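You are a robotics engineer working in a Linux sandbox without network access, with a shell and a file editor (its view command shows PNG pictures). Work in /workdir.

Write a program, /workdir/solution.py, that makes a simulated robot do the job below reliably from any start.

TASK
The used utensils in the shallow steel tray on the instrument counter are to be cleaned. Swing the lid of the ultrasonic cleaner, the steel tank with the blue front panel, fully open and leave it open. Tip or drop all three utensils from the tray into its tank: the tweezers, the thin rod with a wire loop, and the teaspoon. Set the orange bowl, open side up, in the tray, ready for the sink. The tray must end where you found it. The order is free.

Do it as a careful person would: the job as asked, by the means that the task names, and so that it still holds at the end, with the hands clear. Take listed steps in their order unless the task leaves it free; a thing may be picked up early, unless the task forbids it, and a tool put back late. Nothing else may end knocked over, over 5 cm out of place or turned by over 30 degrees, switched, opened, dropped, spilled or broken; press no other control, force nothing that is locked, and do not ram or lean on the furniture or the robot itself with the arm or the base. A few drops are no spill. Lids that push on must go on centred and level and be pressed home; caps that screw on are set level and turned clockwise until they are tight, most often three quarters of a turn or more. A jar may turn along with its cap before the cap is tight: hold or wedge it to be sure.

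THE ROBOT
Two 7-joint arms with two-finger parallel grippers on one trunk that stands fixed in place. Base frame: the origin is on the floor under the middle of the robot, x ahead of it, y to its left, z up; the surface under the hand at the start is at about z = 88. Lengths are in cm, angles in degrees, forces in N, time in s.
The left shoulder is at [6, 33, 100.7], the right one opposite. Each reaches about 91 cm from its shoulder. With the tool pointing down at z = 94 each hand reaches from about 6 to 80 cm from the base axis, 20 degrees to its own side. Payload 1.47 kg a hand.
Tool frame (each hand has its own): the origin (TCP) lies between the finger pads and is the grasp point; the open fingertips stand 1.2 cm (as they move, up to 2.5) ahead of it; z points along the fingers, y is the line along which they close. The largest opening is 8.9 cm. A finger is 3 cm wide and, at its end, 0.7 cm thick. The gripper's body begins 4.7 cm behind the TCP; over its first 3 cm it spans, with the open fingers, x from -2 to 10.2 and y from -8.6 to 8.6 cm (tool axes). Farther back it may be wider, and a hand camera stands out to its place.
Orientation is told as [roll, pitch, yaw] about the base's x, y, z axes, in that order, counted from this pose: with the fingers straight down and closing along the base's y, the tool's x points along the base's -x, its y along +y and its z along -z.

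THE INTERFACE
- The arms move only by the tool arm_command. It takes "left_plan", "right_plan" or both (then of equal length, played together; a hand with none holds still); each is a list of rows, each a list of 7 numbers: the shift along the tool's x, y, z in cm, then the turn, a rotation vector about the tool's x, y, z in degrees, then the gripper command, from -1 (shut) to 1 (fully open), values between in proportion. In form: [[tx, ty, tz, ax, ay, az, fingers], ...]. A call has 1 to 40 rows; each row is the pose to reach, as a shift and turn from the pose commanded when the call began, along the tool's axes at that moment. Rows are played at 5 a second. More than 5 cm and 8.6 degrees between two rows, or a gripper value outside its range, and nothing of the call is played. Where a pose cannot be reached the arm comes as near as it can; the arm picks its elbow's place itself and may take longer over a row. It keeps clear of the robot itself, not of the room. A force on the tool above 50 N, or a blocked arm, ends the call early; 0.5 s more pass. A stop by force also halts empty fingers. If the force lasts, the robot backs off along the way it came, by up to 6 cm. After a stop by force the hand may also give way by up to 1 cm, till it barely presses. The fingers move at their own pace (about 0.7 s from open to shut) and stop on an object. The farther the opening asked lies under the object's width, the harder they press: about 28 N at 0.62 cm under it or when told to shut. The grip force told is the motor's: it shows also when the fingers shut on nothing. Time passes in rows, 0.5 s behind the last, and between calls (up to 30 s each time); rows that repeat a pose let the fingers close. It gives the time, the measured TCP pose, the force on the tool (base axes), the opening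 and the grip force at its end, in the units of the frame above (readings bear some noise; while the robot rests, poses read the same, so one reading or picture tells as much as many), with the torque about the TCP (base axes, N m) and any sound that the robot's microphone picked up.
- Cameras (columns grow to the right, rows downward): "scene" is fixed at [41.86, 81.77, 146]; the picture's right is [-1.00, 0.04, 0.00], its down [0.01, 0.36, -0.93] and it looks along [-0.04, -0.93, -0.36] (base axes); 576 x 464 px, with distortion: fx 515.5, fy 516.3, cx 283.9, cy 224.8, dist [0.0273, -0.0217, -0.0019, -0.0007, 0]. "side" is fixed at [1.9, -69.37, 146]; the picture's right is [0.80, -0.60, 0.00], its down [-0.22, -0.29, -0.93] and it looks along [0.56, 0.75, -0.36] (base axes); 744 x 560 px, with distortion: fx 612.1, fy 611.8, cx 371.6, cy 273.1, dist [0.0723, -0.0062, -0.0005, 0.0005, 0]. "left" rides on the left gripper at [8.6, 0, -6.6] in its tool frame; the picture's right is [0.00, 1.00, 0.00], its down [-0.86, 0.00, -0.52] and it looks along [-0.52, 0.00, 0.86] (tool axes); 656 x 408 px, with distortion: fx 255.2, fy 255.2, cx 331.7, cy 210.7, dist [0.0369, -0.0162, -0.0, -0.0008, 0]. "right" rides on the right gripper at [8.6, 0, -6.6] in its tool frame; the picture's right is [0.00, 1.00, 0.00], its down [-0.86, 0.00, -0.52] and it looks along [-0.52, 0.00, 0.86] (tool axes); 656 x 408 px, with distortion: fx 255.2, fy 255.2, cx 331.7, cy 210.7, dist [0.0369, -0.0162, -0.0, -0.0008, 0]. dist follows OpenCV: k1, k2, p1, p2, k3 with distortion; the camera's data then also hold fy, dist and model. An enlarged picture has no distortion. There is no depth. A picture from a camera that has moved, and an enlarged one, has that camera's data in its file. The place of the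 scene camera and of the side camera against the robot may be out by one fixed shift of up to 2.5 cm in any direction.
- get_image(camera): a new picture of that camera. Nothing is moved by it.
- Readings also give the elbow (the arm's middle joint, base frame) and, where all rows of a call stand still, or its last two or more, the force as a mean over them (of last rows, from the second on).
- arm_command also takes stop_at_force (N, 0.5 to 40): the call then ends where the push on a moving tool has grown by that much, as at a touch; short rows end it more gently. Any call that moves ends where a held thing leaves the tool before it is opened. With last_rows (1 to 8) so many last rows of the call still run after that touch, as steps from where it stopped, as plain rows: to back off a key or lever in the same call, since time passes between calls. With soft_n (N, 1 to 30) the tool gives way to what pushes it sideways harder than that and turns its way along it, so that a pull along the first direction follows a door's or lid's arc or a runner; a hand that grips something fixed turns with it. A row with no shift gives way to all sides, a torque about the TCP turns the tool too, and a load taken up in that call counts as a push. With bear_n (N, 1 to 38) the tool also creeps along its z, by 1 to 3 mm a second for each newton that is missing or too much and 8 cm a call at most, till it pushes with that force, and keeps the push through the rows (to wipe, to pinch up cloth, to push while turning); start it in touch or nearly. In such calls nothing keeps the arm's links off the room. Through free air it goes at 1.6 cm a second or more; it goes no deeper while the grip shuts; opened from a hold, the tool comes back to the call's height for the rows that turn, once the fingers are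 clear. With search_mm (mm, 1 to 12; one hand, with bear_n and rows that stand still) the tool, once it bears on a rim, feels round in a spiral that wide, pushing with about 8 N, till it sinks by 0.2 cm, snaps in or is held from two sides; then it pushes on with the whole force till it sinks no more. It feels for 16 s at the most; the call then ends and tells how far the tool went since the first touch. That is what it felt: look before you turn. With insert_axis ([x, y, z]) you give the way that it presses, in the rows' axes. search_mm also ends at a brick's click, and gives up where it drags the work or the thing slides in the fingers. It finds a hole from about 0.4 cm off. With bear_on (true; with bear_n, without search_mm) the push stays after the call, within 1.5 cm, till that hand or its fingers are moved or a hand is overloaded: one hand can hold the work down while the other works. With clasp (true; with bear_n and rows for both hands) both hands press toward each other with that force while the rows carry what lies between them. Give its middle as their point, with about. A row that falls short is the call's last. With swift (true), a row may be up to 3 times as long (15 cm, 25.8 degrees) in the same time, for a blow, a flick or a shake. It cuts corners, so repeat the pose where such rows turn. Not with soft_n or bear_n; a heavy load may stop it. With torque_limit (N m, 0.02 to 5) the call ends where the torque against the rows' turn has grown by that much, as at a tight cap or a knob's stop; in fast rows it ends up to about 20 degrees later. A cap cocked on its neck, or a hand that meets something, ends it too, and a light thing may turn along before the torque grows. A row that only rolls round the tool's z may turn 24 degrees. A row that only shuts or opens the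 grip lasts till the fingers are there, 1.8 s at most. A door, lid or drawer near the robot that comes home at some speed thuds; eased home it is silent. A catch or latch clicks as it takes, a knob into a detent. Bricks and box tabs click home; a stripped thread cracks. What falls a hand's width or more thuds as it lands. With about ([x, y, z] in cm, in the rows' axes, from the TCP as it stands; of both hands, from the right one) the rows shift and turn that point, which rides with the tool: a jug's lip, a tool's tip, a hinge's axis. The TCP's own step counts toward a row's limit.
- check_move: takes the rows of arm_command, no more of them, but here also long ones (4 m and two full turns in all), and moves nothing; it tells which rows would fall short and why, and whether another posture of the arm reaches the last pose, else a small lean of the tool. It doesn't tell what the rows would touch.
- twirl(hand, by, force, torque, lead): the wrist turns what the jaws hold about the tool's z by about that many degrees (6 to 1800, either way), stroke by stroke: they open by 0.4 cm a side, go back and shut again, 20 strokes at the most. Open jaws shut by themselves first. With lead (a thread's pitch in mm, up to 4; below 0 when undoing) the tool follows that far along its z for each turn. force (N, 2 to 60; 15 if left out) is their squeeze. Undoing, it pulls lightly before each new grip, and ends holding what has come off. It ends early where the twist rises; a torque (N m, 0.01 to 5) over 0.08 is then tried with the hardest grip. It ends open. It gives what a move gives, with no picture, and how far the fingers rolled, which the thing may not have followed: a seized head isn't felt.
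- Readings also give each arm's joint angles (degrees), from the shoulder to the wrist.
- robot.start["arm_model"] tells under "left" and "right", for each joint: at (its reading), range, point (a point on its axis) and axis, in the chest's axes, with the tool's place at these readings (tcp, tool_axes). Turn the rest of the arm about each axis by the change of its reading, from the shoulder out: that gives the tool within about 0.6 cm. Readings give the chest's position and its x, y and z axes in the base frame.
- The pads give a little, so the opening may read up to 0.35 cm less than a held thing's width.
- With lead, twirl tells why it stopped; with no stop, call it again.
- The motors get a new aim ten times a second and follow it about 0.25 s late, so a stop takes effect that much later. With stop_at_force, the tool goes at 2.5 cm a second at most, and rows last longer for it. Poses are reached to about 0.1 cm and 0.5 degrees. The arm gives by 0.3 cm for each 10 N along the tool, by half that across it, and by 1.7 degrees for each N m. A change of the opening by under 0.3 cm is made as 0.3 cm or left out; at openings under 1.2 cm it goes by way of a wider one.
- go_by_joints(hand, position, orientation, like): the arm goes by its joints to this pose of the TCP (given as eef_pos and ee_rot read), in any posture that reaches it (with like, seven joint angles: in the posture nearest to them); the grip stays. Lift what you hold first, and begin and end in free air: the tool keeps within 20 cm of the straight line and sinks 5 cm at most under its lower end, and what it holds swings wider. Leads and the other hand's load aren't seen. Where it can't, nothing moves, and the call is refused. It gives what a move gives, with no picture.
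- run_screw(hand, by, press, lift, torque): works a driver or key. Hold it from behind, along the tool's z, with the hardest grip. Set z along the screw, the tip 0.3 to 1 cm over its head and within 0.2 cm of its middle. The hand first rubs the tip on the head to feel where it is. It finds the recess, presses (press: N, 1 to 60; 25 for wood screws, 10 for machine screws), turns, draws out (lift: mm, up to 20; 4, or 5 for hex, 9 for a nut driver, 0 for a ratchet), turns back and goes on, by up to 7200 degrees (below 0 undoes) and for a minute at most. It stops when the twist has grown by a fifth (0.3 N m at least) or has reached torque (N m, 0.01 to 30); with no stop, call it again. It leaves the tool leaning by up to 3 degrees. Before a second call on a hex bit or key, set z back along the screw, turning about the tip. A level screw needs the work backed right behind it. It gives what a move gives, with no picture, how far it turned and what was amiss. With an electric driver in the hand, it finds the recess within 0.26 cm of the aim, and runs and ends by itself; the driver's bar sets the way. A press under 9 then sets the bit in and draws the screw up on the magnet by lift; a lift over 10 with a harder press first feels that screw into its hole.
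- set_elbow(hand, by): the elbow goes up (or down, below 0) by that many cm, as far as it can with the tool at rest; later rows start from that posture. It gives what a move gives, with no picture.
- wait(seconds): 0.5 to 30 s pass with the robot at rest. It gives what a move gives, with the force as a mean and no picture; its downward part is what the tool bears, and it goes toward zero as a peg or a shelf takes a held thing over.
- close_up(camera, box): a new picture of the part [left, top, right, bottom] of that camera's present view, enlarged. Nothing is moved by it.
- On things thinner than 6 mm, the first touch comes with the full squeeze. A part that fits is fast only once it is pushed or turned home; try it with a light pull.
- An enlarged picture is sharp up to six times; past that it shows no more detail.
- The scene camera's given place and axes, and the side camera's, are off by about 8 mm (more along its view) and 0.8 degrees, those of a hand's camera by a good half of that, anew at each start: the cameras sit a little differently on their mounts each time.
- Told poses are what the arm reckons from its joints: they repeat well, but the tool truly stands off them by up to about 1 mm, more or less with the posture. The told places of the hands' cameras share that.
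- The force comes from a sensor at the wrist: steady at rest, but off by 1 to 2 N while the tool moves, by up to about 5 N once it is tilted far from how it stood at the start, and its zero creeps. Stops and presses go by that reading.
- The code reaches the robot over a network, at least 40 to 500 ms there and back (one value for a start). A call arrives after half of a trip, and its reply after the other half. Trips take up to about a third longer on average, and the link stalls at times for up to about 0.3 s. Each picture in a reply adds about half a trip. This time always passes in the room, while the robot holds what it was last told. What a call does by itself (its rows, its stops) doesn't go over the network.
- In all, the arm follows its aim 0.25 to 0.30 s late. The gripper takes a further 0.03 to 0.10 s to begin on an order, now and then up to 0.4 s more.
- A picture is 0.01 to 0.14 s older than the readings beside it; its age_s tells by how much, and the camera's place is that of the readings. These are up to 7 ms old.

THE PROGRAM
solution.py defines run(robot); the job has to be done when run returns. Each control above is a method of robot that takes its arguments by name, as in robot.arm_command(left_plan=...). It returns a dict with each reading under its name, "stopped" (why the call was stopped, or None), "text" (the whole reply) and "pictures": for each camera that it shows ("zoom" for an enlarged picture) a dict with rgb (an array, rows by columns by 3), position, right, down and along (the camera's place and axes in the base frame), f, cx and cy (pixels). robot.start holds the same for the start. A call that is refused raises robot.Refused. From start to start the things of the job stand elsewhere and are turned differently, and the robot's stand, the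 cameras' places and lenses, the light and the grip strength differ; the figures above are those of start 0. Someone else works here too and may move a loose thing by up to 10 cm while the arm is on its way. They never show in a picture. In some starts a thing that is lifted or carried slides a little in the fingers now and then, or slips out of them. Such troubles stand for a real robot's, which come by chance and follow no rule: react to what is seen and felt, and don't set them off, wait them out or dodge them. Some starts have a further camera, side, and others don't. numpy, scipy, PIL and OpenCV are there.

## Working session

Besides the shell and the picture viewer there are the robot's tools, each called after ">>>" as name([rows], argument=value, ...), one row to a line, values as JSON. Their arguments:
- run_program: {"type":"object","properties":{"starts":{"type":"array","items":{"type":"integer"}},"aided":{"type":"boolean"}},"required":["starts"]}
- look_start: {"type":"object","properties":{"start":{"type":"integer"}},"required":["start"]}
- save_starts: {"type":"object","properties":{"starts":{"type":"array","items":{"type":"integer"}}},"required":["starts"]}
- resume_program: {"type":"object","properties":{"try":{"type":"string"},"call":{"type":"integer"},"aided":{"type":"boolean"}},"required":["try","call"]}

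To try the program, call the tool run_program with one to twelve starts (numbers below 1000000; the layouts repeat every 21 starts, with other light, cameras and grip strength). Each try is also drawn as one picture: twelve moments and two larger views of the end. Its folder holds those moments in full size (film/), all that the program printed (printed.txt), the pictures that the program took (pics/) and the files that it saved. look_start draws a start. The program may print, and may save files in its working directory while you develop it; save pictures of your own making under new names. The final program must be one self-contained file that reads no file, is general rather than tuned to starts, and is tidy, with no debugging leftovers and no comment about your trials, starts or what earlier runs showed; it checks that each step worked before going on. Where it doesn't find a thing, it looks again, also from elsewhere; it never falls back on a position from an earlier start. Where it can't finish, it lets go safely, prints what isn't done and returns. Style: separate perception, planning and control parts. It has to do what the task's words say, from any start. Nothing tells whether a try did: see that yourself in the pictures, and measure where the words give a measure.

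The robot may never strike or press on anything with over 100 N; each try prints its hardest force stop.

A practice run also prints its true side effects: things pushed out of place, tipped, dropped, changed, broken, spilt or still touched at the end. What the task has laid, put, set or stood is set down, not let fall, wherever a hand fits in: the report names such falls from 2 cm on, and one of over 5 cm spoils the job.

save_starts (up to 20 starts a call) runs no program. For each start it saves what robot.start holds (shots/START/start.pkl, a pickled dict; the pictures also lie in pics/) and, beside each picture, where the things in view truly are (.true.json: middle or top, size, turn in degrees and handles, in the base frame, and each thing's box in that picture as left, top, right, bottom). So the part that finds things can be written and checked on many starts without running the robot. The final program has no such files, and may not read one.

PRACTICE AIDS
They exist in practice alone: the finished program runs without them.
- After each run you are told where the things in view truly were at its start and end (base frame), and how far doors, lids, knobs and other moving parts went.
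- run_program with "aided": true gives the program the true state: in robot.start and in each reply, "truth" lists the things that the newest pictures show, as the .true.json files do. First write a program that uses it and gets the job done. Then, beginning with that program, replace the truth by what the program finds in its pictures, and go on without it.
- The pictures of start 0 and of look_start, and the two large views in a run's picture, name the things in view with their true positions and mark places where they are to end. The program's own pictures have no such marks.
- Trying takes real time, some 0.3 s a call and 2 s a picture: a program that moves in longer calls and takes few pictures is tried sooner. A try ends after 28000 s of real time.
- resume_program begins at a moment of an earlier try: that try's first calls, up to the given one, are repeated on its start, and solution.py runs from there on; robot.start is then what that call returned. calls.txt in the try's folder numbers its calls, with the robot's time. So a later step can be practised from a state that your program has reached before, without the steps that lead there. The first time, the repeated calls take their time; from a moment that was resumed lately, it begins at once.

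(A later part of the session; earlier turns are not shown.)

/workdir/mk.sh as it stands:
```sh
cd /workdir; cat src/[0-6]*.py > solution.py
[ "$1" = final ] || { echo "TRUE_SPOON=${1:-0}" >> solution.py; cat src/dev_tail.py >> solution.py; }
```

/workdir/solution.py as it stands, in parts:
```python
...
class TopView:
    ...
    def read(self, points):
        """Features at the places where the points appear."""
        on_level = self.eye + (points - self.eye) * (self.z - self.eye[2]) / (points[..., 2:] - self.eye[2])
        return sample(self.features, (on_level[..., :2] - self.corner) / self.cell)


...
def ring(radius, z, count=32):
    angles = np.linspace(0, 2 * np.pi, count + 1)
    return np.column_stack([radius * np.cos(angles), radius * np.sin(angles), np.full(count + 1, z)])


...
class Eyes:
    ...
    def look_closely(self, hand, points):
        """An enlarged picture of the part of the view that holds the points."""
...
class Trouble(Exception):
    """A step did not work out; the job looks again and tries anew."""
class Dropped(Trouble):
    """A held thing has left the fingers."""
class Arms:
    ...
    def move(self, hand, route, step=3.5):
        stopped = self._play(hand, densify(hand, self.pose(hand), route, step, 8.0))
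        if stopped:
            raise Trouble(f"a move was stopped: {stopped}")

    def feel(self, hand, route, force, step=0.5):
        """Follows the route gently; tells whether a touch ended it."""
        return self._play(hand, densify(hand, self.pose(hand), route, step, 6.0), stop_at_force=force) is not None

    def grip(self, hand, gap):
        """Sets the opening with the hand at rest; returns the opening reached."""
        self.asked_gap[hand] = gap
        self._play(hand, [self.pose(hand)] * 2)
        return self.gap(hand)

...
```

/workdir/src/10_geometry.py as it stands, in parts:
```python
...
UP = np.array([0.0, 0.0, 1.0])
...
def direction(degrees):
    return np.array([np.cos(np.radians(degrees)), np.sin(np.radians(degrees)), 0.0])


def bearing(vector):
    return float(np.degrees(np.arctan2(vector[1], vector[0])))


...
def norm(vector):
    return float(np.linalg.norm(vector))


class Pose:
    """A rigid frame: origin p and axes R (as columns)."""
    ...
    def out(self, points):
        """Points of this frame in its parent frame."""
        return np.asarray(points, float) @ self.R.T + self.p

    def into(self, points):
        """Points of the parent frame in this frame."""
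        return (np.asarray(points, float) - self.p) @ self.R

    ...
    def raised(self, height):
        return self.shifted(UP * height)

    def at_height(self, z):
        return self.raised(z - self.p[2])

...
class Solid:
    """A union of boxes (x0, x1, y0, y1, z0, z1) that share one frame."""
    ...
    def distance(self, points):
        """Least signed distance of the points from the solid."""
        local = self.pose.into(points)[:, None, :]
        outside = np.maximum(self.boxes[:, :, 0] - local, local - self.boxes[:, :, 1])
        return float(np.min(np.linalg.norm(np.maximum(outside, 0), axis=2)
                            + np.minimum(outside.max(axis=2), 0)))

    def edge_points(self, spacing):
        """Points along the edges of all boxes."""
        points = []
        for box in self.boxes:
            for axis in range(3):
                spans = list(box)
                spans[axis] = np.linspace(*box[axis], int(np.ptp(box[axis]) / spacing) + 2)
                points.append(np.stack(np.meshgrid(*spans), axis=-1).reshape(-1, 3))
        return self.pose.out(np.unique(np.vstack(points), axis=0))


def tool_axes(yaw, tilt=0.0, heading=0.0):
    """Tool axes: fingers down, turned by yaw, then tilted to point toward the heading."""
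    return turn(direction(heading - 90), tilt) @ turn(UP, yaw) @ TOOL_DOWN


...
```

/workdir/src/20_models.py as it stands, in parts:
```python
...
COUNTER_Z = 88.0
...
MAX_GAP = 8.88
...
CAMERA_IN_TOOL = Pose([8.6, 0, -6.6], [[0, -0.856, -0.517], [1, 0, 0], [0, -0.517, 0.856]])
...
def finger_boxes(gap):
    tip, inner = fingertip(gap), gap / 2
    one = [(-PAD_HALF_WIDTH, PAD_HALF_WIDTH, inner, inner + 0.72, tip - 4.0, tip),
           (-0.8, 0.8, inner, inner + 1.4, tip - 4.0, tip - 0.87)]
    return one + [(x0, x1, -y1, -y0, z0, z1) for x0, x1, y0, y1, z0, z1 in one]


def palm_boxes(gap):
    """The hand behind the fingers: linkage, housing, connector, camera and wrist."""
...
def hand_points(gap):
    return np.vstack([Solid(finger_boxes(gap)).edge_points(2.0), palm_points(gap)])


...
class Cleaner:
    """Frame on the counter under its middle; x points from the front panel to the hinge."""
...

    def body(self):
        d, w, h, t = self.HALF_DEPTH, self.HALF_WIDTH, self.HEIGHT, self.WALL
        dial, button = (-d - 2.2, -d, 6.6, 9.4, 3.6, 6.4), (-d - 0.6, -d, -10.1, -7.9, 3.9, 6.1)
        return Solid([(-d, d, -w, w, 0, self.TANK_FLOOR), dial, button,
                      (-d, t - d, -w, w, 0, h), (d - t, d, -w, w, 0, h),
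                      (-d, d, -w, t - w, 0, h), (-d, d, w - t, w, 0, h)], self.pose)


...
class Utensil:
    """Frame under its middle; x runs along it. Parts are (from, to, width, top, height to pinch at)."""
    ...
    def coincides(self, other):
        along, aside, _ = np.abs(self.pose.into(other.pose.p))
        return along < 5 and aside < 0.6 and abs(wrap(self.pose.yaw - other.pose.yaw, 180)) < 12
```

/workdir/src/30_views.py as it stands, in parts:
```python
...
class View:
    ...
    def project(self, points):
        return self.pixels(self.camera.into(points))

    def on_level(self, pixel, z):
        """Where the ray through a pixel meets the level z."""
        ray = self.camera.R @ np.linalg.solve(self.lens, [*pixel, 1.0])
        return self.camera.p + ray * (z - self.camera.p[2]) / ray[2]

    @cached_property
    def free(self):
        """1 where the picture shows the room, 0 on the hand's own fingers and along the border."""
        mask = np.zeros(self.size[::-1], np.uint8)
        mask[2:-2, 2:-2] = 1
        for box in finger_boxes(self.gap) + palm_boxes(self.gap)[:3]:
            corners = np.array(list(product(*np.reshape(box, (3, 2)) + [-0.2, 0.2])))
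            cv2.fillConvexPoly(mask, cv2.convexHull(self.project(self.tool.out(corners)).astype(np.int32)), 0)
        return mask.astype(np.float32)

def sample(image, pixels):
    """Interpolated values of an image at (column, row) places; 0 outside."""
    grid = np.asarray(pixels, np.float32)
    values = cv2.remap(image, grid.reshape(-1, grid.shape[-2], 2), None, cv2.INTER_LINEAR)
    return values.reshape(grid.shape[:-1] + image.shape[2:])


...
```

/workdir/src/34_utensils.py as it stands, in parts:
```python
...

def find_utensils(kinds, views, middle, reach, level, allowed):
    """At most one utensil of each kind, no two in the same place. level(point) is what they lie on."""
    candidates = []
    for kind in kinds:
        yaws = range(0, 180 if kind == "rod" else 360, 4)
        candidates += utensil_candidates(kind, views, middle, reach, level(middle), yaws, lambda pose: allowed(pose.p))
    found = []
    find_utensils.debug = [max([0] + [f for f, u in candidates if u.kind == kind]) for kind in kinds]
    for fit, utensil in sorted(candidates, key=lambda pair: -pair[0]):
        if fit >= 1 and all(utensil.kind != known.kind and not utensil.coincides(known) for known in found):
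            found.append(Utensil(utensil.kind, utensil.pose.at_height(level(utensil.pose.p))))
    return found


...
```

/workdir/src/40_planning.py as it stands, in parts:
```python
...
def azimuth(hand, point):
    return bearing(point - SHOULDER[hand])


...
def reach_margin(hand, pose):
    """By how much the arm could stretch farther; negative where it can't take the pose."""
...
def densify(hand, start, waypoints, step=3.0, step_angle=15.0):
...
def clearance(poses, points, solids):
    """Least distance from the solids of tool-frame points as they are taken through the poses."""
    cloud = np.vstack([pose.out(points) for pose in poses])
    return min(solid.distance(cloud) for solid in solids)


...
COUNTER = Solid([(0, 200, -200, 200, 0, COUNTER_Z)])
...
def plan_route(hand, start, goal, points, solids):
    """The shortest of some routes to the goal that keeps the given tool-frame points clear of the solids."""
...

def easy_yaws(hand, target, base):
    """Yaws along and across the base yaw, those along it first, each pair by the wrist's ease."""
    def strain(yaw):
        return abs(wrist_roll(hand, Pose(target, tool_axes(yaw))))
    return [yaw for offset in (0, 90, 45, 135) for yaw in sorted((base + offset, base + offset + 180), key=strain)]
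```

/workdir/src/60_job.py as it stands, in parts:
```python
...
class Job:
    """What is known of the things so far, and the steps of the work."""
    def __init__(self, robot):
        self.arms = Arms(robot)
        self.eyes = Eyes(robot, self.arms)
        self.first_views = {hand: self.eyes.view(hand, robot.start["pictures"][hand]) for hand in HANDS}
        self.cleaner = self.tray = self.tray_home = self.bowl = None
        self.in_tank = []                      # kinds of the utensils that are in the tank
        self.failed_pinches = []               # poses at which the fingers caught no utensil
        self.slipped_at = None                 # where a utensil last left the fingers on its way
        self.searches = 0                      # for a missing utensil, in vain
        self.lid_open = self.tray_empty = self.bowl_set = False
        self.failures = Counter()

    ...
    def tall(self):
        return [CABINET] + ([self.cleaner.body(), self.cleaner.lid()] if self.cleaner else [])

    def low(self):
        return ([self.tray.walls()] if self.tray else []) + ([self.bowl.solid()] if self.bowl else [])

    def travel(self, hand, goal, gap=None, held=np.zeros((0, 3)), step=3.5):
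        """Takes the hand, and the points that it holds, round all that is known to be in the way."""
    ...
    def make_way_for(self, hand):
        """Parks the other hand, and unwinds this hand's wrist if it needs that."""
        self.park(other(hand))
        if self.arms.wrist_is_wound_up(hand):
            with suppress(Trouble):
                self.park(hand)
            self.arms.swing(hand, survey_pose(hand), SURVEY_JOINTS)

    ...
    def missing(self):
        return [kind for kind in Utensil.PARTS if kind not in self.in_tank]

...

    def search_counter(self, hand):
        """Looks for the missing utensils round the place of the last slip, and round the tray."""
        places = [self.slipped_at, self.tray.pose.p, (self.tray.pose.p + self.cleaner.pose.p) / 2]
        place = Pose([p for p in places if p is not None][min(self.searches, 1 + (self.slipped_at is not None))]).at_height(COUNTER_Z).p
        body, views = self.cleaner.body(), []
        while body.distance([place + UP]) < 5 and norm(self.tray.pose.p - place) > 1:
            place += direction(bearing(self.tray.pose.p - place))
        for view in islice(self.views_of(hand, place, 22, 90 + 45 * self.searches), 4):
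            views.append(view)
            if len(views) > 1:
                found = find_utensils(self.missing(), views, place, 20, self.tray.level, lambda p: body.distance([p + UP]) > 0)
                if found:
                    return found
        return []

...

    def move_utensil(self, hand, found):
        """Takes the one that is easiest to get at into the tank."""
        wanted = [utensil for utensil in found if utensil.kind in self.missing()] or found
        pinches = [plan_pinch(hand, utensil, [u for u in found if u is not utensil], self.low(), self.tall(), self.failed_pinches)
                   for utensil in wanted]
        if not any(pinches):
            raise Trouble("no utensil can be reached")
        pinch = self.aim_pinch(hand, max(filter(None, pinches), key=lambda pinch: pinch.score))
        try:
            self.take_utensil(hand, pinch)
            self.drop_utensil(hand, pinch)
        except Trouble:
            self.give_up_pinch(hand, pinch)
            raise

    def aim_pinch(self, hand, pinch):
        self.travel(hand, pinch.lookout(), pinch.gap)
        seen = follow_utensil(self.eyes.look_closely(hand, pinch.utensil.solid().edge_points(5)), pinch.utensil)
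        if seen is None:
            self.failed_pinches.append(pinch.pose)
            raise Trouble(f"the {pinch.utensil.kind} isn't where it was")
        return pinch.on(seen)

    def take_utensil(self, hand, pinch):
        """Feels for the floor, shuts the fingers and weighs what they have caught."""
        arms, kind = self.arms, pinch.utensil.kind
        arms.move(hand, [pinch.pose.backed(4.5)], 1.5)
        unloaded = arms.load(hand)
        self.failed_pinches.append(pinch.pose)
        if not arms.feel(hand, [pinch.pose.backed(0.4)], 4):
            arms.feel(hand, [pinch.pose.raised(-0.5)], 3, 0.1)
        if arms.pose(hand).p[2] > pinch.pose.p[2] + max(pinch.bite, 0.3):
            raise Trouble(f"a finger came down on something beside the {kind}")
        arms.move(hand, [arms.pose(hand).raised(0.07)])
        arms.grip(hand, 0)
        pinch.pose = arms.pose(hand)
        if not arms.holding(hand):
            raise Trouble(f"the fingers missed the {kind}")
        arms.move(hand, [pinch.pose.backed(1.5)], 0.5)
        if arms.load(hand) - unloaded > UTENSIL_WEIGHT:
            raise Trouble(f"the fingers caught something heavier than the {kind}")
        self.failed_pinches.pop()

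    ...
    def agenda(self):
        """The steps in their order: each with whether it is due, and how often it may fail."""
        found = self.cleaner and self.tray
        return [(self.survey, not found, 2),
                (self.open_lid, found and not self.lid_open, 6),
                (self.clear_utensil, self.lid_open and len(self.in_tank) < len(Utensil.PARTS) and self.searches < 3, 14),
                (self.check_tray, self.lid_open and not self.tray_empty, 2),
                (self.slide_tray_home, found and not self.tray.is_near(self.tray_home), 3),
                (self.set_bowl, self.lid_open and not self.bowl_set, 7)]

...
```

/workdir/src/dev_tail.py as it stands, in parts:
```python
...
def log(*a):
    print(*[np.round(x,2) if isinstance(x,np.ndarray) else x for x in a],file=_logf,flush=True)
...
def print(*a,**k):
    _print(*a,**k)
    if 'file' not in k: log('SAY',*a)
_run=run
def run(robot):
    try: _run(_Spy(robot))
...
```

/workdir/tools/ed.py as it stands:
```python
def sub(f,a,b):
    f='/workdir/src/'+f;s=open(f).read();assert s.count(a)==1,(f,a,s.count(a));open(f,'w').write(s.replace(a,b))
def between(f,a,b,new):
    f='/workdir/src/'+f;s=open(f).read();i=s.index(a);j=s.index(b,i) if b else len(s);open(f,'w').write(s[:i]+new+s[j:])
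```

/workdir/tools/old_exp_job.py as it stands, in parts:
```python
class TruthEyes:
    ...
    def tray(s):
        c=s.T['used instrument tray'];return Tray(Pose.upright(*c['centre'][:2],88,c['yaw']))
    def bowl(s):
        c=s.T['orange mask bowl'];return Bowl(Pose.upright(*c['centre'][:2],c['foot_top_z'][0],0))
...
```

View /workdir/runs/016_start60/film.png

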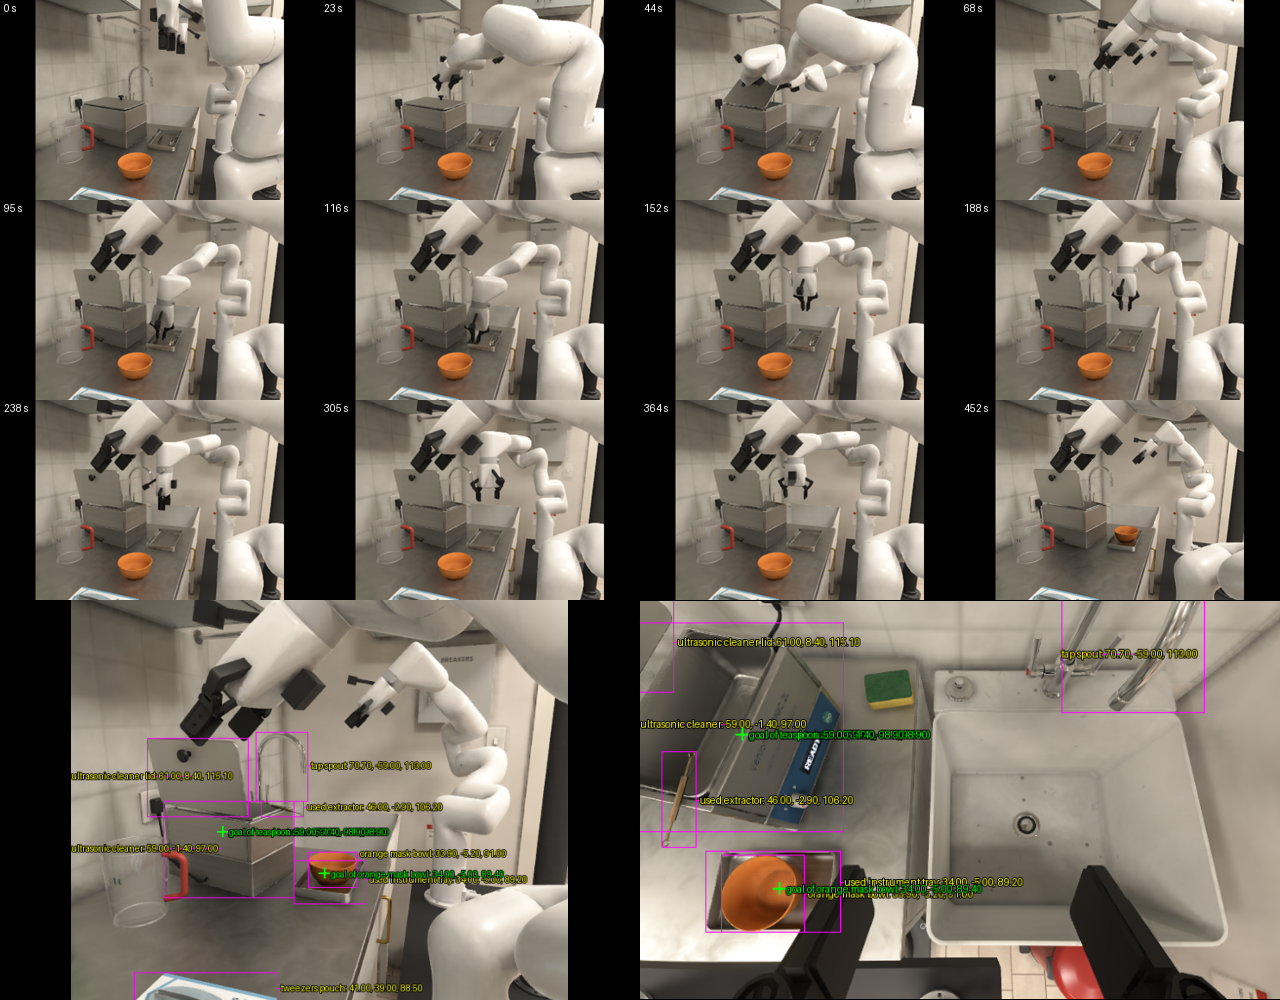

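```bash
cd /workdir && cp -r src /tmp/src_016 && cat > /tmp/e.py <<'E'
exec(open('/workdir/tools/ed.py').read())
sub('10_geometry.py','''    def edge_points(self, spacing):''','''    def corners(self, margin=0.0):
        """The eight corners of each box, grown by the margin."""
        return self.pose.out([list(product(*box + [-margin, margin])) for box in self.boxes])

    def edge_points(self, spacing):''')
between('30_views.py','    @cached_property','def sample','''    def blank_out(self, solid):
        """Takes what the solid covers out of the free part of the picture."""
        for corners in solid.corners(0.2):
            cv2.fillConvexPoly(self.free, cv2.convexHull(self.project(corners).astype(np.int32)), 0)

    @cached_property
    def free(self):
        """1 where the picture shows the room, 0 on the hand's own fingers and along the border."""
        self.free = np.pad(np.ones(np.subtract(self.size[::-1], 4), np.float32), 2)
        self.blank_out(Solid(finger_boxes(self.gap) + palm_boxes(self.gap)[:3], self.tool))
        return self.free


''')
sub('20_models.py','''    def body(self):''','''    def rim_bears(self, point):
        """Whether a utensil with its middle there could lie on the tank's rim."""
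        x, y, _ = np.abs(self.pose.into(point))
        return -4.5 < max(x - self.HALF_DEPTH, y - self.HALF_WIDTH) < 2.0

    def body(self):''')
sub('40_planning.py','''def easy_yaws(''','''def plan_overhead(hand, spot, tall):
    """A pose with the camera high over the spot, looking about straight down; None if there is none."""
    for z, tilt, swerve in product((130, 135), (31, 42), (0, 25, -25)):
        heading = azimuth(hand, spot) + swerve
        R = tool_axes(heading + 180, tilt, heading)
        pose = Pose([*spot[:2], z] - R @ CAMERA_IN_TOOL.p, R)
        if reach_margin(hand, pose) > 1.5 and clearance([pose], hand_points(MAX_GAP), tall) > 2.0:
            return pose
    return None


def search_spots(tray, cleaner, slipped_at):
    """Places on the counter from over which to look for a lost utensil, the likeliest first."""
    between = (tray.pose.p + cleaner.pose.p) / 2
    spots = [between + [0, aside, 0] for aside in (0, 18, -18)] + [tray.pose.p + [0, aside, 0] for aside in (12, -12)]
    if slipped_at is not None:
        spots.insert(0, Pose(slipped_at).at_height(COUNTER_Z).p)
    for spot in spots:
        while cleaner.body().distance([spot + UP]) < 3 and norm(tray.pose.p - spot) > 1:
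            spot += direction(bearing(tray.pose.p - spot))
    return spots


def easy_yaws(''')
between('60_job.py','    def search_counter','    def move_utensil','''    def look_from_above(self, hand, spot):
        """Brings the camera over the spot; tells whether it could."""
        pose = plan_overhead(hand, spot, self.tall())
        if pose:
            self.make_way_for(hand)
            self.travel(hand, pose, MAX_GAP)
        return pose is not None

    def search_counter(self, hand):
        """Looks for the missing utensils on the counter and on the tank's rim, from one place after another."""
        cleaner = self.cleaner
        rim = cleaner.pose.p + Cleaner.HEIGHT * UP
        for spot in search_spots(self.tray, cleaner, self.slipped_at):
            if not self.look_from_above(hand, spot):
                continue
            view = self.eyes.look_closely(hand, spot + ring(15, 0))
            for solid in [cleaner.body()] + ([self.bowl.solid()] if self.bowl else []):
                view.blank_out(solid)
            found = find_utensils(self.missing(), [view], spot, 22, self.tray.level,
                                  lambda point: cleaner.body().distance([point + UP]) > 0, self.phantoms)
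            if not found:
                view = self.eyes.look_closely(hand, rim + ring(17, 0))
                found = find_utensils(self.missing(), [view], rim, 20, lambda point: rim[2], cleaner.rim_bears, self.phantoms)
            if found:
                return found
        return []

    def search_tank(self, hand):
        """Tells whether a missing utensil has fallen into the tank by itself."""
        floor = self.cleaner.pose.p + Cleaner.TANK_FLOOR * UP
        if not self.look_from_above(hand, floor):
            return False
        view = self.eyes.look_closely(hand, floor + ring(13, 0))
        found = find_utensils(Utensil.PARTS, [view], floor, 15, lambda point: floor[2], self.cleaner.holds)
        fallen = [utensil.kind for utensil in found if utensil.kind in self.missing()]
        self.in_tank += fallen
        return bool(fallen)

''')
sub('60_job.py','''        self.slipped_at = None  ''','''        self.phantoms = []                     # utensils that a nearer look didn't bear out
        self.slipped_at = None  ''')
sub('60_job.py','''            self.failed_pinches.append(pinch.pose)
            raise Trouble(f"the {pinch.utensil.kind} isn't''','''            self.failed_pinches.append(pinch.pose)
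            self.phantoms.append(pinch.utensil)
            raise Trouble(f"the {pinch.utensil.kind} isn't''')
sub('60_job.py','''            arms.feel(hand, [pinch.pose.raised(-0.5)], 3, 0.1)''','''            on_rim = pinch.pose.p[2] > COUNTER_Z + Cleaner.HEIGHT
            arms.feel(hand, [pinch.pose.raised(0.0 if on_rim else -0.5)], 3, 0.1)''')
sub('60_job.py','self.searches < 3, 14)','self.searches < 2, 16)')
sub('34_utensils.py','def find_utensils(kinds, views, middle, reach, level, allowed):','def find_utensils(kinds, views, middle, reach, level, allowed, phantoms=()):')
sub('34_utensils.py','''        if fit >= 1 and all(utensil.kind != known.kind and not utensil.coincides(known) for known in found):''','''        if (fit >= 1 and all(utensil.kind != known.kind and not utensil.coincides(known) for known in found)
                and not any(utensil.kind == phantom.kind and utensil.coincides(phantom) for phantom in phantoms)):''')
s=open('/workdir/src/dev_tail.py').read()
s=s.replace("_run=run\n",'''if DROP:
    _travel=Job.travel;_dropped=set();_drop=Job.drop_utensil;_now=[None]
    def _d(s,hand,pinch):
        _now[0]=pinch.utensil.kind
        try: _drop(s,hand,pinch)
        finally: _now[0]=None
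    Job.drop_utensil=_d
    def _tr(s,hand,goal,gap=None,held=np.zeros((0,3)),step=3.5):
        if len(held) and _now[0] and _now[0] not in _dropped:
            _dropped.add(_now[0]);a=s.arms
            rng=np.random.default_rng(int(a.robot.start['pictures']['left']['rgb'].sum())+len(_dropped))
            route=plan_route(hand,a.pose(hand),goal,np.vstack([hand_points(1.0),held]),s.tall()+s.low()+[COUNTER])
            poses=densify(hand,a.pose(hand),route,1.0,90)
            k=int(len(poses)*rng.uniform(*DROP))
            a.move(hand,poses[:k+1]);a.grip(hand,2.0);a.grip(hand,0);log('DEV drop',_now[0],a.pose(hand).p)
            raise Dropped('dev drop')
        _travel(s,hand,goal,gap,held,step)
    Job.travel=_tr
_run=run
''')
open('/workdir/src/dev_tail.py','w').write(s)
open('/workdir/mk.sh','w').write('''cd /workdir; cat src/[0-6]*.py > solution.py
[ "$1" = final ] || { echo "TRUE_SPOON=0;DROP=${1:-0}" >> solution.py; cat src/dev_tail.py >> solution.py; }
python3 -m pyflakes solution.py 2>/dev/null; python3 -c "import solution"; rm -f log.txt
''')
E
python3 /tmp/e.py; sh mk.sh "(0.25,0.9)"; cat > tools/ev.sh <<'E'
# events of runs
for d in /workdir/runs/$1; do echo "== $(basename $d)"; python3 - $d <<'P'
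import sys,re
L=open(sys.argv[1]+'/log.txt').read().split('\n');last={};n=''
for i,l in enumerate(L):
    m=re.match(r'\s+truth (used tweezers|used extractor|teaspoon) (.*) None',l)
    if m: last[m[1].split()[-1]]=m[2]
    if l.startswith('  #'): n=l.split()[0]
    if l.startswith('DEV'): print(n,l,'->',{k:v for k,v in last.items() if k[:3]=={'rod':'ext'}.get(l.split()[2],l.split()[2][:3])})
    elif l.startswith('SAY') and 'dev drop' not in l: print(n,'  ',l[4:].replace('A step failed: ',''))
P
done
E
```

```text
(no output)
```

>>> run_program(starts=[63,64,67,70,74,81], aided=true)

```text
start 63: the program ran to its end; ended at 450 s after 192 calls; force stops 0; side effects: none; picture: runs/017_start63/film.png
truly, at the start (base frame, cm): ultrasonic cleaner lid middle [57.9, -5.0, 106.5], turned to -0.0 degrees (shut 0.0, open 100.0); used tweezers middle [36.5, -5.0, 88.8], turned 93.0 degrees; ultrasonic cleaner middle [58.0, -5.0, 97.0], turned -90.0 degrees; used extractor middle [31.5, -5.0, 88.7], turned 93.0 degrees; teaspoon middle [29.5, -5.0, 89.1], turned 90.0 degrees; orange mask bowl middle [38.6, 15.1, 90.6], turned -147.0 degrees; used instrument tray middle [34.0, -5.0, 89.2], turned 90.0 degrees; ultrasonic cleaner start button middle [49.6, -14.0, 93.0], slid to -0.0 (shut 0.0, open 0.2); ultrasonic cleaner minutes dial middle [48.7, 3.0, 93.0], turned to 0.0 degrees (shut 0.0, open 120.0)
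truly, at the end (base frame, cm): ultrasonic cleaner lid middle [68.0, -5.0, 115.1], turned to 100.0 degrees (shut 0.0, open 100.0); used tweezers middle [52.8, -7.1, 97.8], turned 77.0 degrees; ultrasonic cleaner middle [58.0, -5.0, 97.0], turned -90.0 degrees; used extractor middle [58.0, -5.1, 97.7], turned 91.0 degrees; teaspoon middle [59.4, -6.6, 98.2], turned 80.0 degrees; orange mask bowl middle [34.0, -4.9, 91.0], turned -150.0 degrees; used instrument tray middle [34.0, -5.0, 89.2], turned 90.0 degrees; tweezers pouch middle [41.0, 39.0, 88.5], turned -90.0 degrees; extractor pouch middle [41.0, 50.0, 88.5], turned -86.0 degrees; tap spout middle [70.7, -59.0, 113.0], turned to 0.0 degrees (shut 0.0, open 60.0); ultrasonic cleaner start button middle [49.6, -14.0, 93.0], slid to -0.0 (shut 0.0, open 0.2); disinfectant spray trigger middle [76.1, 37.0, 106.0], turned to -0.0 degrees (shut 0.0, open 20.0)
truly, parts that move: ultrasonic cleaner lid turns from 0 (shut) to 100 (open) degrees: -0 at the start, -0 to 100 on the way, 100 at the end; ultrasonic cleaner start button slides from 0 (shut) to 2 (open) mm: -0 at the start, -0 to -0 on the way, -0 at the end; ultrasonic cleaner minutes dial turns from 0 (shut) to 120 (open) degrees: 0 at the start, 0 to 0 on the way, 0 at the end; tap spout turns from 0 (shut) to 60 (open) degrees: 0 at the start, 0 to 0 on the way, 0 at the end; pouch sealer seconds dial turns from 0 (shut) to 120 (open) degrees: 0 at the start, 0 to 0 on the way, 0 at the end; disinfectant spray trigger turns from 0 (shut) to 20 (open) degrees: -0 at the start, -0 to -0 on the way, -0 at the end; instrument counter tray door turns from 0 (shut) to 100 (open) degrees: 0 at the start, 0 to 0 on the way, 0 at the end; instrument counter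 pouch top drawer slides from 0 (shut) to 368 (open) mm: 0 at the start, 0 to 0 on the way, 0 at the end
A step failed: dev drop.
A step failed: dev drop.
A step failed: dev drop.
Done.

start 64: the program ran to its end; ended at 845 s after 306 calls; force stops 0; side effects: teaspoon was dropped, not set down; picture: runs/017_start64/film.png
truly, at the start (base frame, cm): ultrasonic cleaner lid middle [61.7, -8.7, 106.5], turned to -0.0 degrees (shut 0.0, open 100.0); used tweezers middle [41.5, -5.0, 88.8], turned 93.0 degrees; ultrasonic cleaner middle [61.8, -8.7, 97.0], turned -97.0 degrees; used extractor middle [36.5, -5.0, 88.7], turned 93.0 degrees; teaspoon middle [34.5, -5.0, 89.1], turned 90.0 degrees; orange mask bowl middle [35.1, 15.5, 90.6], turned 46.0 degrees; used instrument tray middle [39.0, -5.0, 89.2], turned 90.0 degrees; ultrasonic cleaner minutes dial middle [53.4, 0.3, 93.0], turned to 0.0 degrees (shut 0.0, open 120.0)
truly, at the end (base frame, cm): ultrasonic cleaner lid middle [71.7, -9.8, 115.1], turned to 100.0 degrees (shut 0.0, open 100.0); used tweezers middle [60.1, -7.3, 97.9], turned 87.0 degrees; ultrasonic cleaner middle [61.8, -8.7, 97.0], turned -97.0 degrees; used extractor middle [61.0, -8.4, 97.7], turned 84.0 degrees; teaspoon middle [52.0, -8.4, 88.7], turned 91.0 degrees; orange mask bowl middle [38.6, -5.1, 91.0], turned 43.0 degrees; used instrument tray middle [38.8, -5.1, 89.2], turned 88.0 degrees; tweezers pouch middle [46.0, 39.0, 88.5], turned -90.0 degrees; extractor pouch middle [46.0, 50.0, 88.5], turned -86.0 degrees; pouch sealer seconds dial middle [54.5, 57.3, 93.8], turned to 0.0 degrees (shut 0.0, open 120.0); ultrasonic cleaner start button middle [52.4, -16.7, 93.0], slid to -0.0 (shut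 0.0, open 0.2)
truly, parts that move: ultrasonic cleaner lid turns from 0 (shut) to 100 (open) degrees: -0 at the start, -0 to 100 on the way, 100 at the end; ultrasonic cleaner minutes dial turns from 0 (shut) to 120 (open) degrees: 0 at the start, 0 to 0 on the way, 0 at the end; ultrasonic cleaner start button slides from 0 (shut) to 2 (open) mm: -0 at the start, -0 to -0 on the way, -0 at the end; pouch sealer seconds dial turns from 0 (shut) to 120 (open) degrees: 0 at the start, 0 to 0 on the way, 0 at the end; disinfectant spray trigger turns from 0 (shut) to 20 (open) degrees: -0 at the start, -0 to -0 on the way, -0 at the end; instrument counter tray door turns from 0 (shut) to 100 (open) degrees: 0 at the start, 0 to 0 on the way, 0 at the end
A step failed: dev drop.
A step failed: dev drop.
A step failed: dev drop.
A step failed: no utensil can be reached.
A step failed: no utensil can be reached.
A step failed: no utensil can be reached.
A step failed: no utensil can be reached.
A step failed: no utensil can be reached.
A step failed: no utensil can be reached.
A step failed: no utensil can be reached.
A step failed: no utensil can be reached.
A step failed: no utensil can be reached.
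A step failed: no utensil can be reached.
A step failed: no utensil can be reached.
A step failed: no utensil can be reached.
A step failed: no utensil can be reached.
A step failed: the bowl wasn't found.
Not done: the teaspoon isn't known to be in the tank.

start 67: the program ran to its end; ended at 713 s after 261 calls; force stops 0; side effects: teaspoon was dropped, not set down; used tweezers was dropped, not set down; picture: runs/017_start67/film.png
truly, at the start (base frame, cm): ultrasonic cleaner lid middle [54.3, -7.5, 106.5], turned to -0.0 degrees (shut 0.0, open 100.0); used tweezers middle [36.5, 0.0, 88.8], turned 93.0 degrees; ultrasonic cleaner middle [54.4, -7.5, 97.0], turned -103.0 degrees; used extractor middle [31.5, 0.0, 88.7], turned 93.0 degrees; teaspoon middle [29.5, 0.0, 89.1], turned 90.0 degrees; orange mask bowl middle [40.2, 22.2, 90.6], turned 53.0 degrees; used instrument tray middle [34.0, 0.0, 89.2], turned 90.0 degrees; ultrasonic cleaner start button middle [44.1, -14.3, 93.0], slid to -0.0 (shut 0.0, open 0.2)
truly, at the end (base frame, cm): ultrasonic cleaner lid middle [64.1, -9.8, 115.1], turned to 100.0 degrees (shut 0.0, open 100.0); used tweezers middle [56.0, -7.5, 97.9], turned 67.0 degrees; ultrasonic cleaner middle [54.4, -7.5, 97.0], turned -103.0 degrees; used extractor middle [44.5, -9.3, 88.3], turned 76.0 degrees; teaspoon middle [53.5, -7.9, 98.1], turned 78.0 degrees; orange mask bowl middle [33.7, -0.1, 91.0], turned 52.0 degrees; used instrument tray middle [34.0, 0.0, 89.2], turned 90.0 degrees; tweezers pouch middle [41.0, 44.0, 88.5], turned -90.0 degrees; tap spout middle [70.7, -54.0, 113.0], turned to 0.0 degrees (shut 0.0, open 60.0); ultrasonic cleaner start button middle [44.1, -14.3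, 93.0], slid to -0.0 (shut 0.0, open 0.2); extractor pouch middle [41.0, 55.0, 88.5], turned -86.0 degrees; pouch sealer seconds dial middle [49.5, 62.3, 93.8], turned to 0.0 degrees (shut 0.0, open 120.0); measuring jug middle [64.6, 25.6, 95.5], turned -170.0 degrees; disinfectant spray trigger middle [76.1, 42.0, 106.0], turned to -0.0 degrees (shut 0.0, open 20.0)
truly, parts that move: ultrasonic cleaner lid turns from 0 (shut) to 100 (open) degrees: -0 at the start, -0 to 100 on the way, 100 at the end; ultrasonic cleaner start button slides from 0 (shut) to 2 (open) mm: -0 at the start, -0 to -0 on the way, -0 at the end; ultrasonic cleaner minutes dial turns from 0 (shut) to 120 (open) degrees: 0 at the start, 0 to 0 on the way, 0 at the end; tap spout turns from 0 (shut) to 60 (open) degrees: 0 at the start, 0 to 0 on the way, 0 at the end; pouch sealer seconds dial turns from 0 (shut) to 120 (open) degrees: 0 at the start, 0 to 0 on the way, 0 at the end; disinfectant spray trigger turns from 0 (shut) to 20 (open) degrees: -0 at the start, -0 to -0 on the way, -0 at the end; instrument counter tray door turns from 0 (shut) to 100 (open) degrees: 0 at the start, 0 to 0 on the way, 0 at the end; instrument counter pouch top drawer slides from 0 (shut) to 368 (open) mm: 0 at the start, 0 to 0 on the way, 0 at the end
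A step failed: dev drop.
A step failed: dev drop.
A step failed: dev drop.
A step failed: no utensil can be reached.
A step failed: no utensil can be reached.
A step failed: no utensil can be reached.
A step failed: no utensil can be reached.
A step failed: no utensil can be reached.
A step failed: no utensil can be reached.
A step failed: no utensil can be reached.
A step failed: no utensil can be reached.
A step failed: no utensil can be reached.
A step failed: no utensil can be reached.
A step failed: no utensil can be reached.
A step failed: no utensil can be reached.
A step failed: no utensil can be reached.
Not done: the rod isn't known to be in the tank.

start 70: the program ran to its end; ended at 998 s after 353 calls; force stops 0; side effects: none; picture: runs/017_start70/film.png
truly, at the start (base frame, cm): ultrasonic cleaner lid middle [51.6, -8.3, 106.5], turned to -0.0 degrees (shut 0.0, open 100.0); used tweezers middle [36.5, -5.0, 88.8], turned 93.0 degrees; ultrasonic cleaner middle [51.7, -8.3, 97.0], turned -91.0 degrees; used extractor middle [31.5, -5.0, 88.7], turned 93.0 degrees; teaspoon middle [29.5, -5.0, 89.1], turned 90.0 degrees; orange mask bowl middle [32.7, 20.6, 90.6], turned -151.0 degrees; used instrument tray middle [34.0, -5.0, 89.2], turned 90.0 degrees; ultrasonic cleaner minutes dial middle [42.5, -0.2, 93.0], turned to 0.0 degrees (shut 0.0, open 120.0); ultrasonic cleaner start button middle [43.2, -17.2, 93.0], slid to -0.0 (shut 0.0, open 0.2)
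truly, at the end (base frame, cm): ultrasonic cleaner lid middle [61.7, -8.4, 115.1], turned to 100.0 degrees (shut 0.0, open 100.0); used tweezers middle [54.9, -8.0, 97.9], turned 90.0 degrees; ultrasonic cleaner middle [51.7, -8.3, 97.0], turned -91.0 degrees; used extractor middle [45.8, -10.2, 97.7], turned 88.0 degrees; teaspoon middle [50.3, -9.3, 98.1], turned 90.0 degrees; orange mask bowl middle [33.9, -5.0, 91.0], turned -152.0 degrees; used instrument tray middle [34.0, -5.0, 89.2], turned 90.0 degrees; tweezers pouch middle [41.0, 39.0, 88.5], turned -90.0 degrees; ultrasonic cleaner start button middle [43.2, -17.2, 93.0], slid to -0.0 (shut 0.0, open 0.2); pouch sealer seconds dial middle [49.5, 57.3, 93.8], turned to 0.0 degrees (shut 0.0, open 120.0); extractor pouch middle [41.0, 50.0, 88.5], turned -86.0 degrees; tap spout middle [70.7, -59.0, 113.0], turned to 0.0 degrees (shut 0.0, open 60.0); disinfectant spray trigger middle [76.1, 37.0, 106.0], turned to -0.0 degrees (shut 0.0, open 20.0)
truly, parts that move: ultrasonic cleaner lid turns from 0 (shut) to 100 (open) degrees: -0 at the start, -0 to 100 on the way, 100 at the end; ultrasonic cleaner minutes dial turns from 0 (shut) to 120 (open) degrees: 0 at the start, 0 to 0 on the way, 0 at the end; ultrasonic cleaner start button slides from 0 (shut) to 2 (open) mm: -0 at the start, -0 to -0 on the way, -0 at the end; pouch sealer seconds dial turns from 0 (shut) to 120 (open) degrees: 0 at the start, 0 to 0 on the way, 0 at the end; disinfectant spray trigger turns from 0 (shut) to 20 (open) degrees: -0 at the start, -0 to -0 on the way, -0 at the end; tap spout turns from 0 (shut) to 60 (open) degrees: 0 at the start, 0 to 0 on the way, 0 at the end; instrument counter tray door turns from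 0 (shut) to 100 (open) degrees: 0 at the start, 0 to 0 on the way, 0 at the end; instrument counter pouch top drawer slides from 0 (shut) to 368 (open) mm: 0 at the start, 0 to 0 on the way, 0 at the end
A step failed: dev drop.
A step failed: dev drop.
A step failed: dev drop.
A step failed: no utensil can be reached.
A step failed: no utensil can be reached.
A step failed: no utensil can be reached.
A step failed: no utensil can be reached.
A step failed: no utensil can be reached.
A step failed: no utensil can be reached.
A step failed: no utensil can be reached.
A step failed: no utensil can be reached.
A step failed: no utensil can be reached.
A step failed: no utensil can be reached.
A step failed: no utensil can be reached.
A step failed: no utensil can be reached.
A step failed: no utensil can be reached.
Not done: the rod isn't known to be in the tank.

start 74: the program ran to its end; ended at 737 s after 268 calls; force stops 0; side effects: none; picture: runs/017_start74/film.png
truly, at the start (base frame, cm): ultrasonic cleaner lid middle [62.3, -16.1, 106.5], turned to -0.0 degrees (shut 0.0, open 100.0); used tweezers middle [41.5, -10.0, 88.8], turned 93.0 degrees; ultrasonic cleaner middle [62.4, -16.2, 97.0], turned -102.0 degrees; used extractor middle [36.5, -10.0, 88.7], turned 93.0 degrees; teaspoon middle [34.5, -10.0, 89.1], turned 90.0 degrees; orange mask bowl middle [36.6, 19.4, 90.6], turned 106.0 degrees; used instrument tray middle [39.0, -10.0, 89.2], turned 90.0 degrees
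truly, at the end (base frame, cm): ultrasonic cleaner lid middle [72.1, -18.3, 115.1], turned to 100.0 degrees (shut 0.0, open 100.0); used tweezers middle [61.1, -14.9, 98.0], turned -80.0 degrees; ultrasonic cleaner middle [62.4, -16.2, 97.0], turned -102.0 degrees; used extractor middle [52.0, -16.2, 88.3], turned 75.0 degrees; teaspoon middle [62.4, -16.9, 97.9], turned 74.0 degrees; orange mask bowl middle [38.8, -10.1, 91.0], turned 105.0 degrees; used instrument tray middle [39.0, -10.0, 89.2], turned 90.0 degrees; tweezers pouch middle [46.0, 34.0, 88.5], turned -90.0 degrees; ultrasonic cleaner start button middle [52.3, -23.2, 93.0], slid to -0.0 (shut 0.0, open 0.2); pouch sealer seconds dial middle [54.5, 52.3, 93.8], turned to 0.0 degrees (shut 0.0, open 120.0); extractor pouch middle [46.0, 45.0, 88.5], turned -86.0 degrees
truly, parts that move: ultrasonic cleaner lid turns from 0 (shut) to 100 (open) degrees: -0 at the start, -0 to 100 on the way, 100 at the end; ultrasonic cleaner minutes dial turns from 0 (shut) to 120 (open) degrees: 0 at the start, 0 to 0 on the way, 0 at the end; ultrasonic cleaner start button slides from 0 (shut) to 2 (open) mm: -0 at the start, -0 to -0 on the way, -0 at the end; pouch sealer seconds dial turns from 0 (shut) to 120 (open) degrees: 0 at the start, 0 to 0 on the way, 0 at the end; disinfectant spray trigger turns from 0 (shut) to 20 (open) degrees: -0 at the start, -0 to -0 on the way, -0 at the end; instrument counter tray door turns from 0 (shut) to 100 (open) degrees: 0 at the start, 0 to 0 on the way, 0 at the end; instrument counter pouch top drawer slides from 0 (shut) to 368 (open) mm: 0 at the start, 0 to 0 on the way, 0 at the end; instrument counter pouch second drawer slides from 0 (shut) to 368 (open)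 mm: 0 at the start, 0 to 0 on the way, 0 at the end
A step failed: dev drop.
A step failed: dev drop.
A step failed: dev drop.
A step failed: no utensil can be reached.
A step failed: no utensil can be reached.
A step failed: no utensil can be reached.
A step failed: no utensil can be reached.
A step failed: no utensil can be reached.
A step failed: no utensil can be reached.
A step failed: no utensil can be reached.
A step failed: no utensil can be reached.
A step failed: no utensil can be reached.
A step failed: no utensil can be reached.
A step failed: no utensil can be reached.
A step failed: no utensil can be reached.
A step failed: no utensil can be reached.
Not done: the rod isn't known to be in the tank.

start 81: the program ran to its end; ended at 604 s after 243 calls; force stops 0; side effects: none; picture: runs/017_start81/film.png
truly, at the start (base frame, cm): ultrasonic cleaner lid middle [58.9, -1.5, 106.5], turned to -0.0 degrees (shut 0.0, open 100.0); used tweezers middle [36.5, -5.0, 88.8], turned 93.0 degrees; ultrasonic cleaner middle [59.0, -1.3, 97.0], turned -12.0 degrees; used extractor middle [31.5, -5.0, 88.7], turned 93.0 degrees; teaspoon middle [29.5, -5.0, 89.1], turned 90.0 degrees; orange mask bowl middle [37.2, 24.0, 90.6], turned 61.0 degrees; used instrument tray middle [34.0, -5.0, 89.2], turned 90.0 degrees
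truly, at the end (base frame, cm): ultrasonic cleaner lid middle [61.1, 8.3, 115.1], turned to 100.0 degrees (shut 0.0, open 100.0); used tweezers middle [52.6, -5.3, 97.9], turned -18.0 degrees; ultrasonic cleaner middle [59.0, -1.4, 97.0], turned -12.0 degrees; used extractor middle [59.0, -2.1, 97.7], turned -14.0 degrees; teaspoon middle [56.5, -0.8, 98.1], turned 113.0 degrees; orange mask bowl middle [33.7, -5.2, 91.0], turned 59.0 degrees; used instrument tray middle [33.9, -4.9, 89.2], turned 90.0 degrees; tweezers pouch middle [41.0, 39.0, 88.5], turned -90.0 degrees; pouch sealer seconds dial middle [49.5, 57.3, 93.8], turned to 0.0 degrees (shut 0.0, open 120.0); extractor pouch middle [41.0, 50.0, 88.5], turned -86.0 degrees; tap spout middle [70.7, -59.0, 113.0], turned to 0.0 degrees (shut 0.0, open 60.0); disinfectant spray trigger middle [76.1, 37.0, 106.0], turned to -0.0 degrees (shut 0.0, open 20.0)
truly, parts that move: ultrasonic cleaner lid turns from 0 (shut) to 100 (open) degrees: -0 at the start, -0 to 100 on the way, 100 at the end; ultrasonic cleaner minutes dial turns from 0 (shut) to 120 (open) degrees: 0 at the start, 0 to 0 on the way, 0 at the end; ultrasonic cleaner start button slides from 0 (shut) to 2 (open) mm: -0 at the start, -0 to -0 on the way, -0 at the end; pouch sealer seconds dial turns from 0 (shut) to 120 (open) degrees: 0 at the start, 0 to 0 on the way, 0 at the end; disinfectant spray trigger turns from 0 (shut) to 20 (open) degrees: -0 at the start, -0 to -0 on the way, -0 at the end; tap spout turns from 0 (shut) to 60 (open) degrees: 0 at the start, 0 to 0 on the way, 0 at the end; instrument counter tray door turns from 0 (shut) to 100 (open) degrees: 0 at the start, 0 to 0 on the way, 0 at the end
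A step failed: dev drop.
A step failed: dev drop.
A step failed: dev drop.
A step failed: a finger came down on something beside the teaspoon.
A step failed: the teaspoon isn't where it was.
A step failed: a finger came down on something beside the teaspoon.
A step failed: the tweezers isn't where it was.
A step failed: the tweezers isn't where it was.
Done.
```

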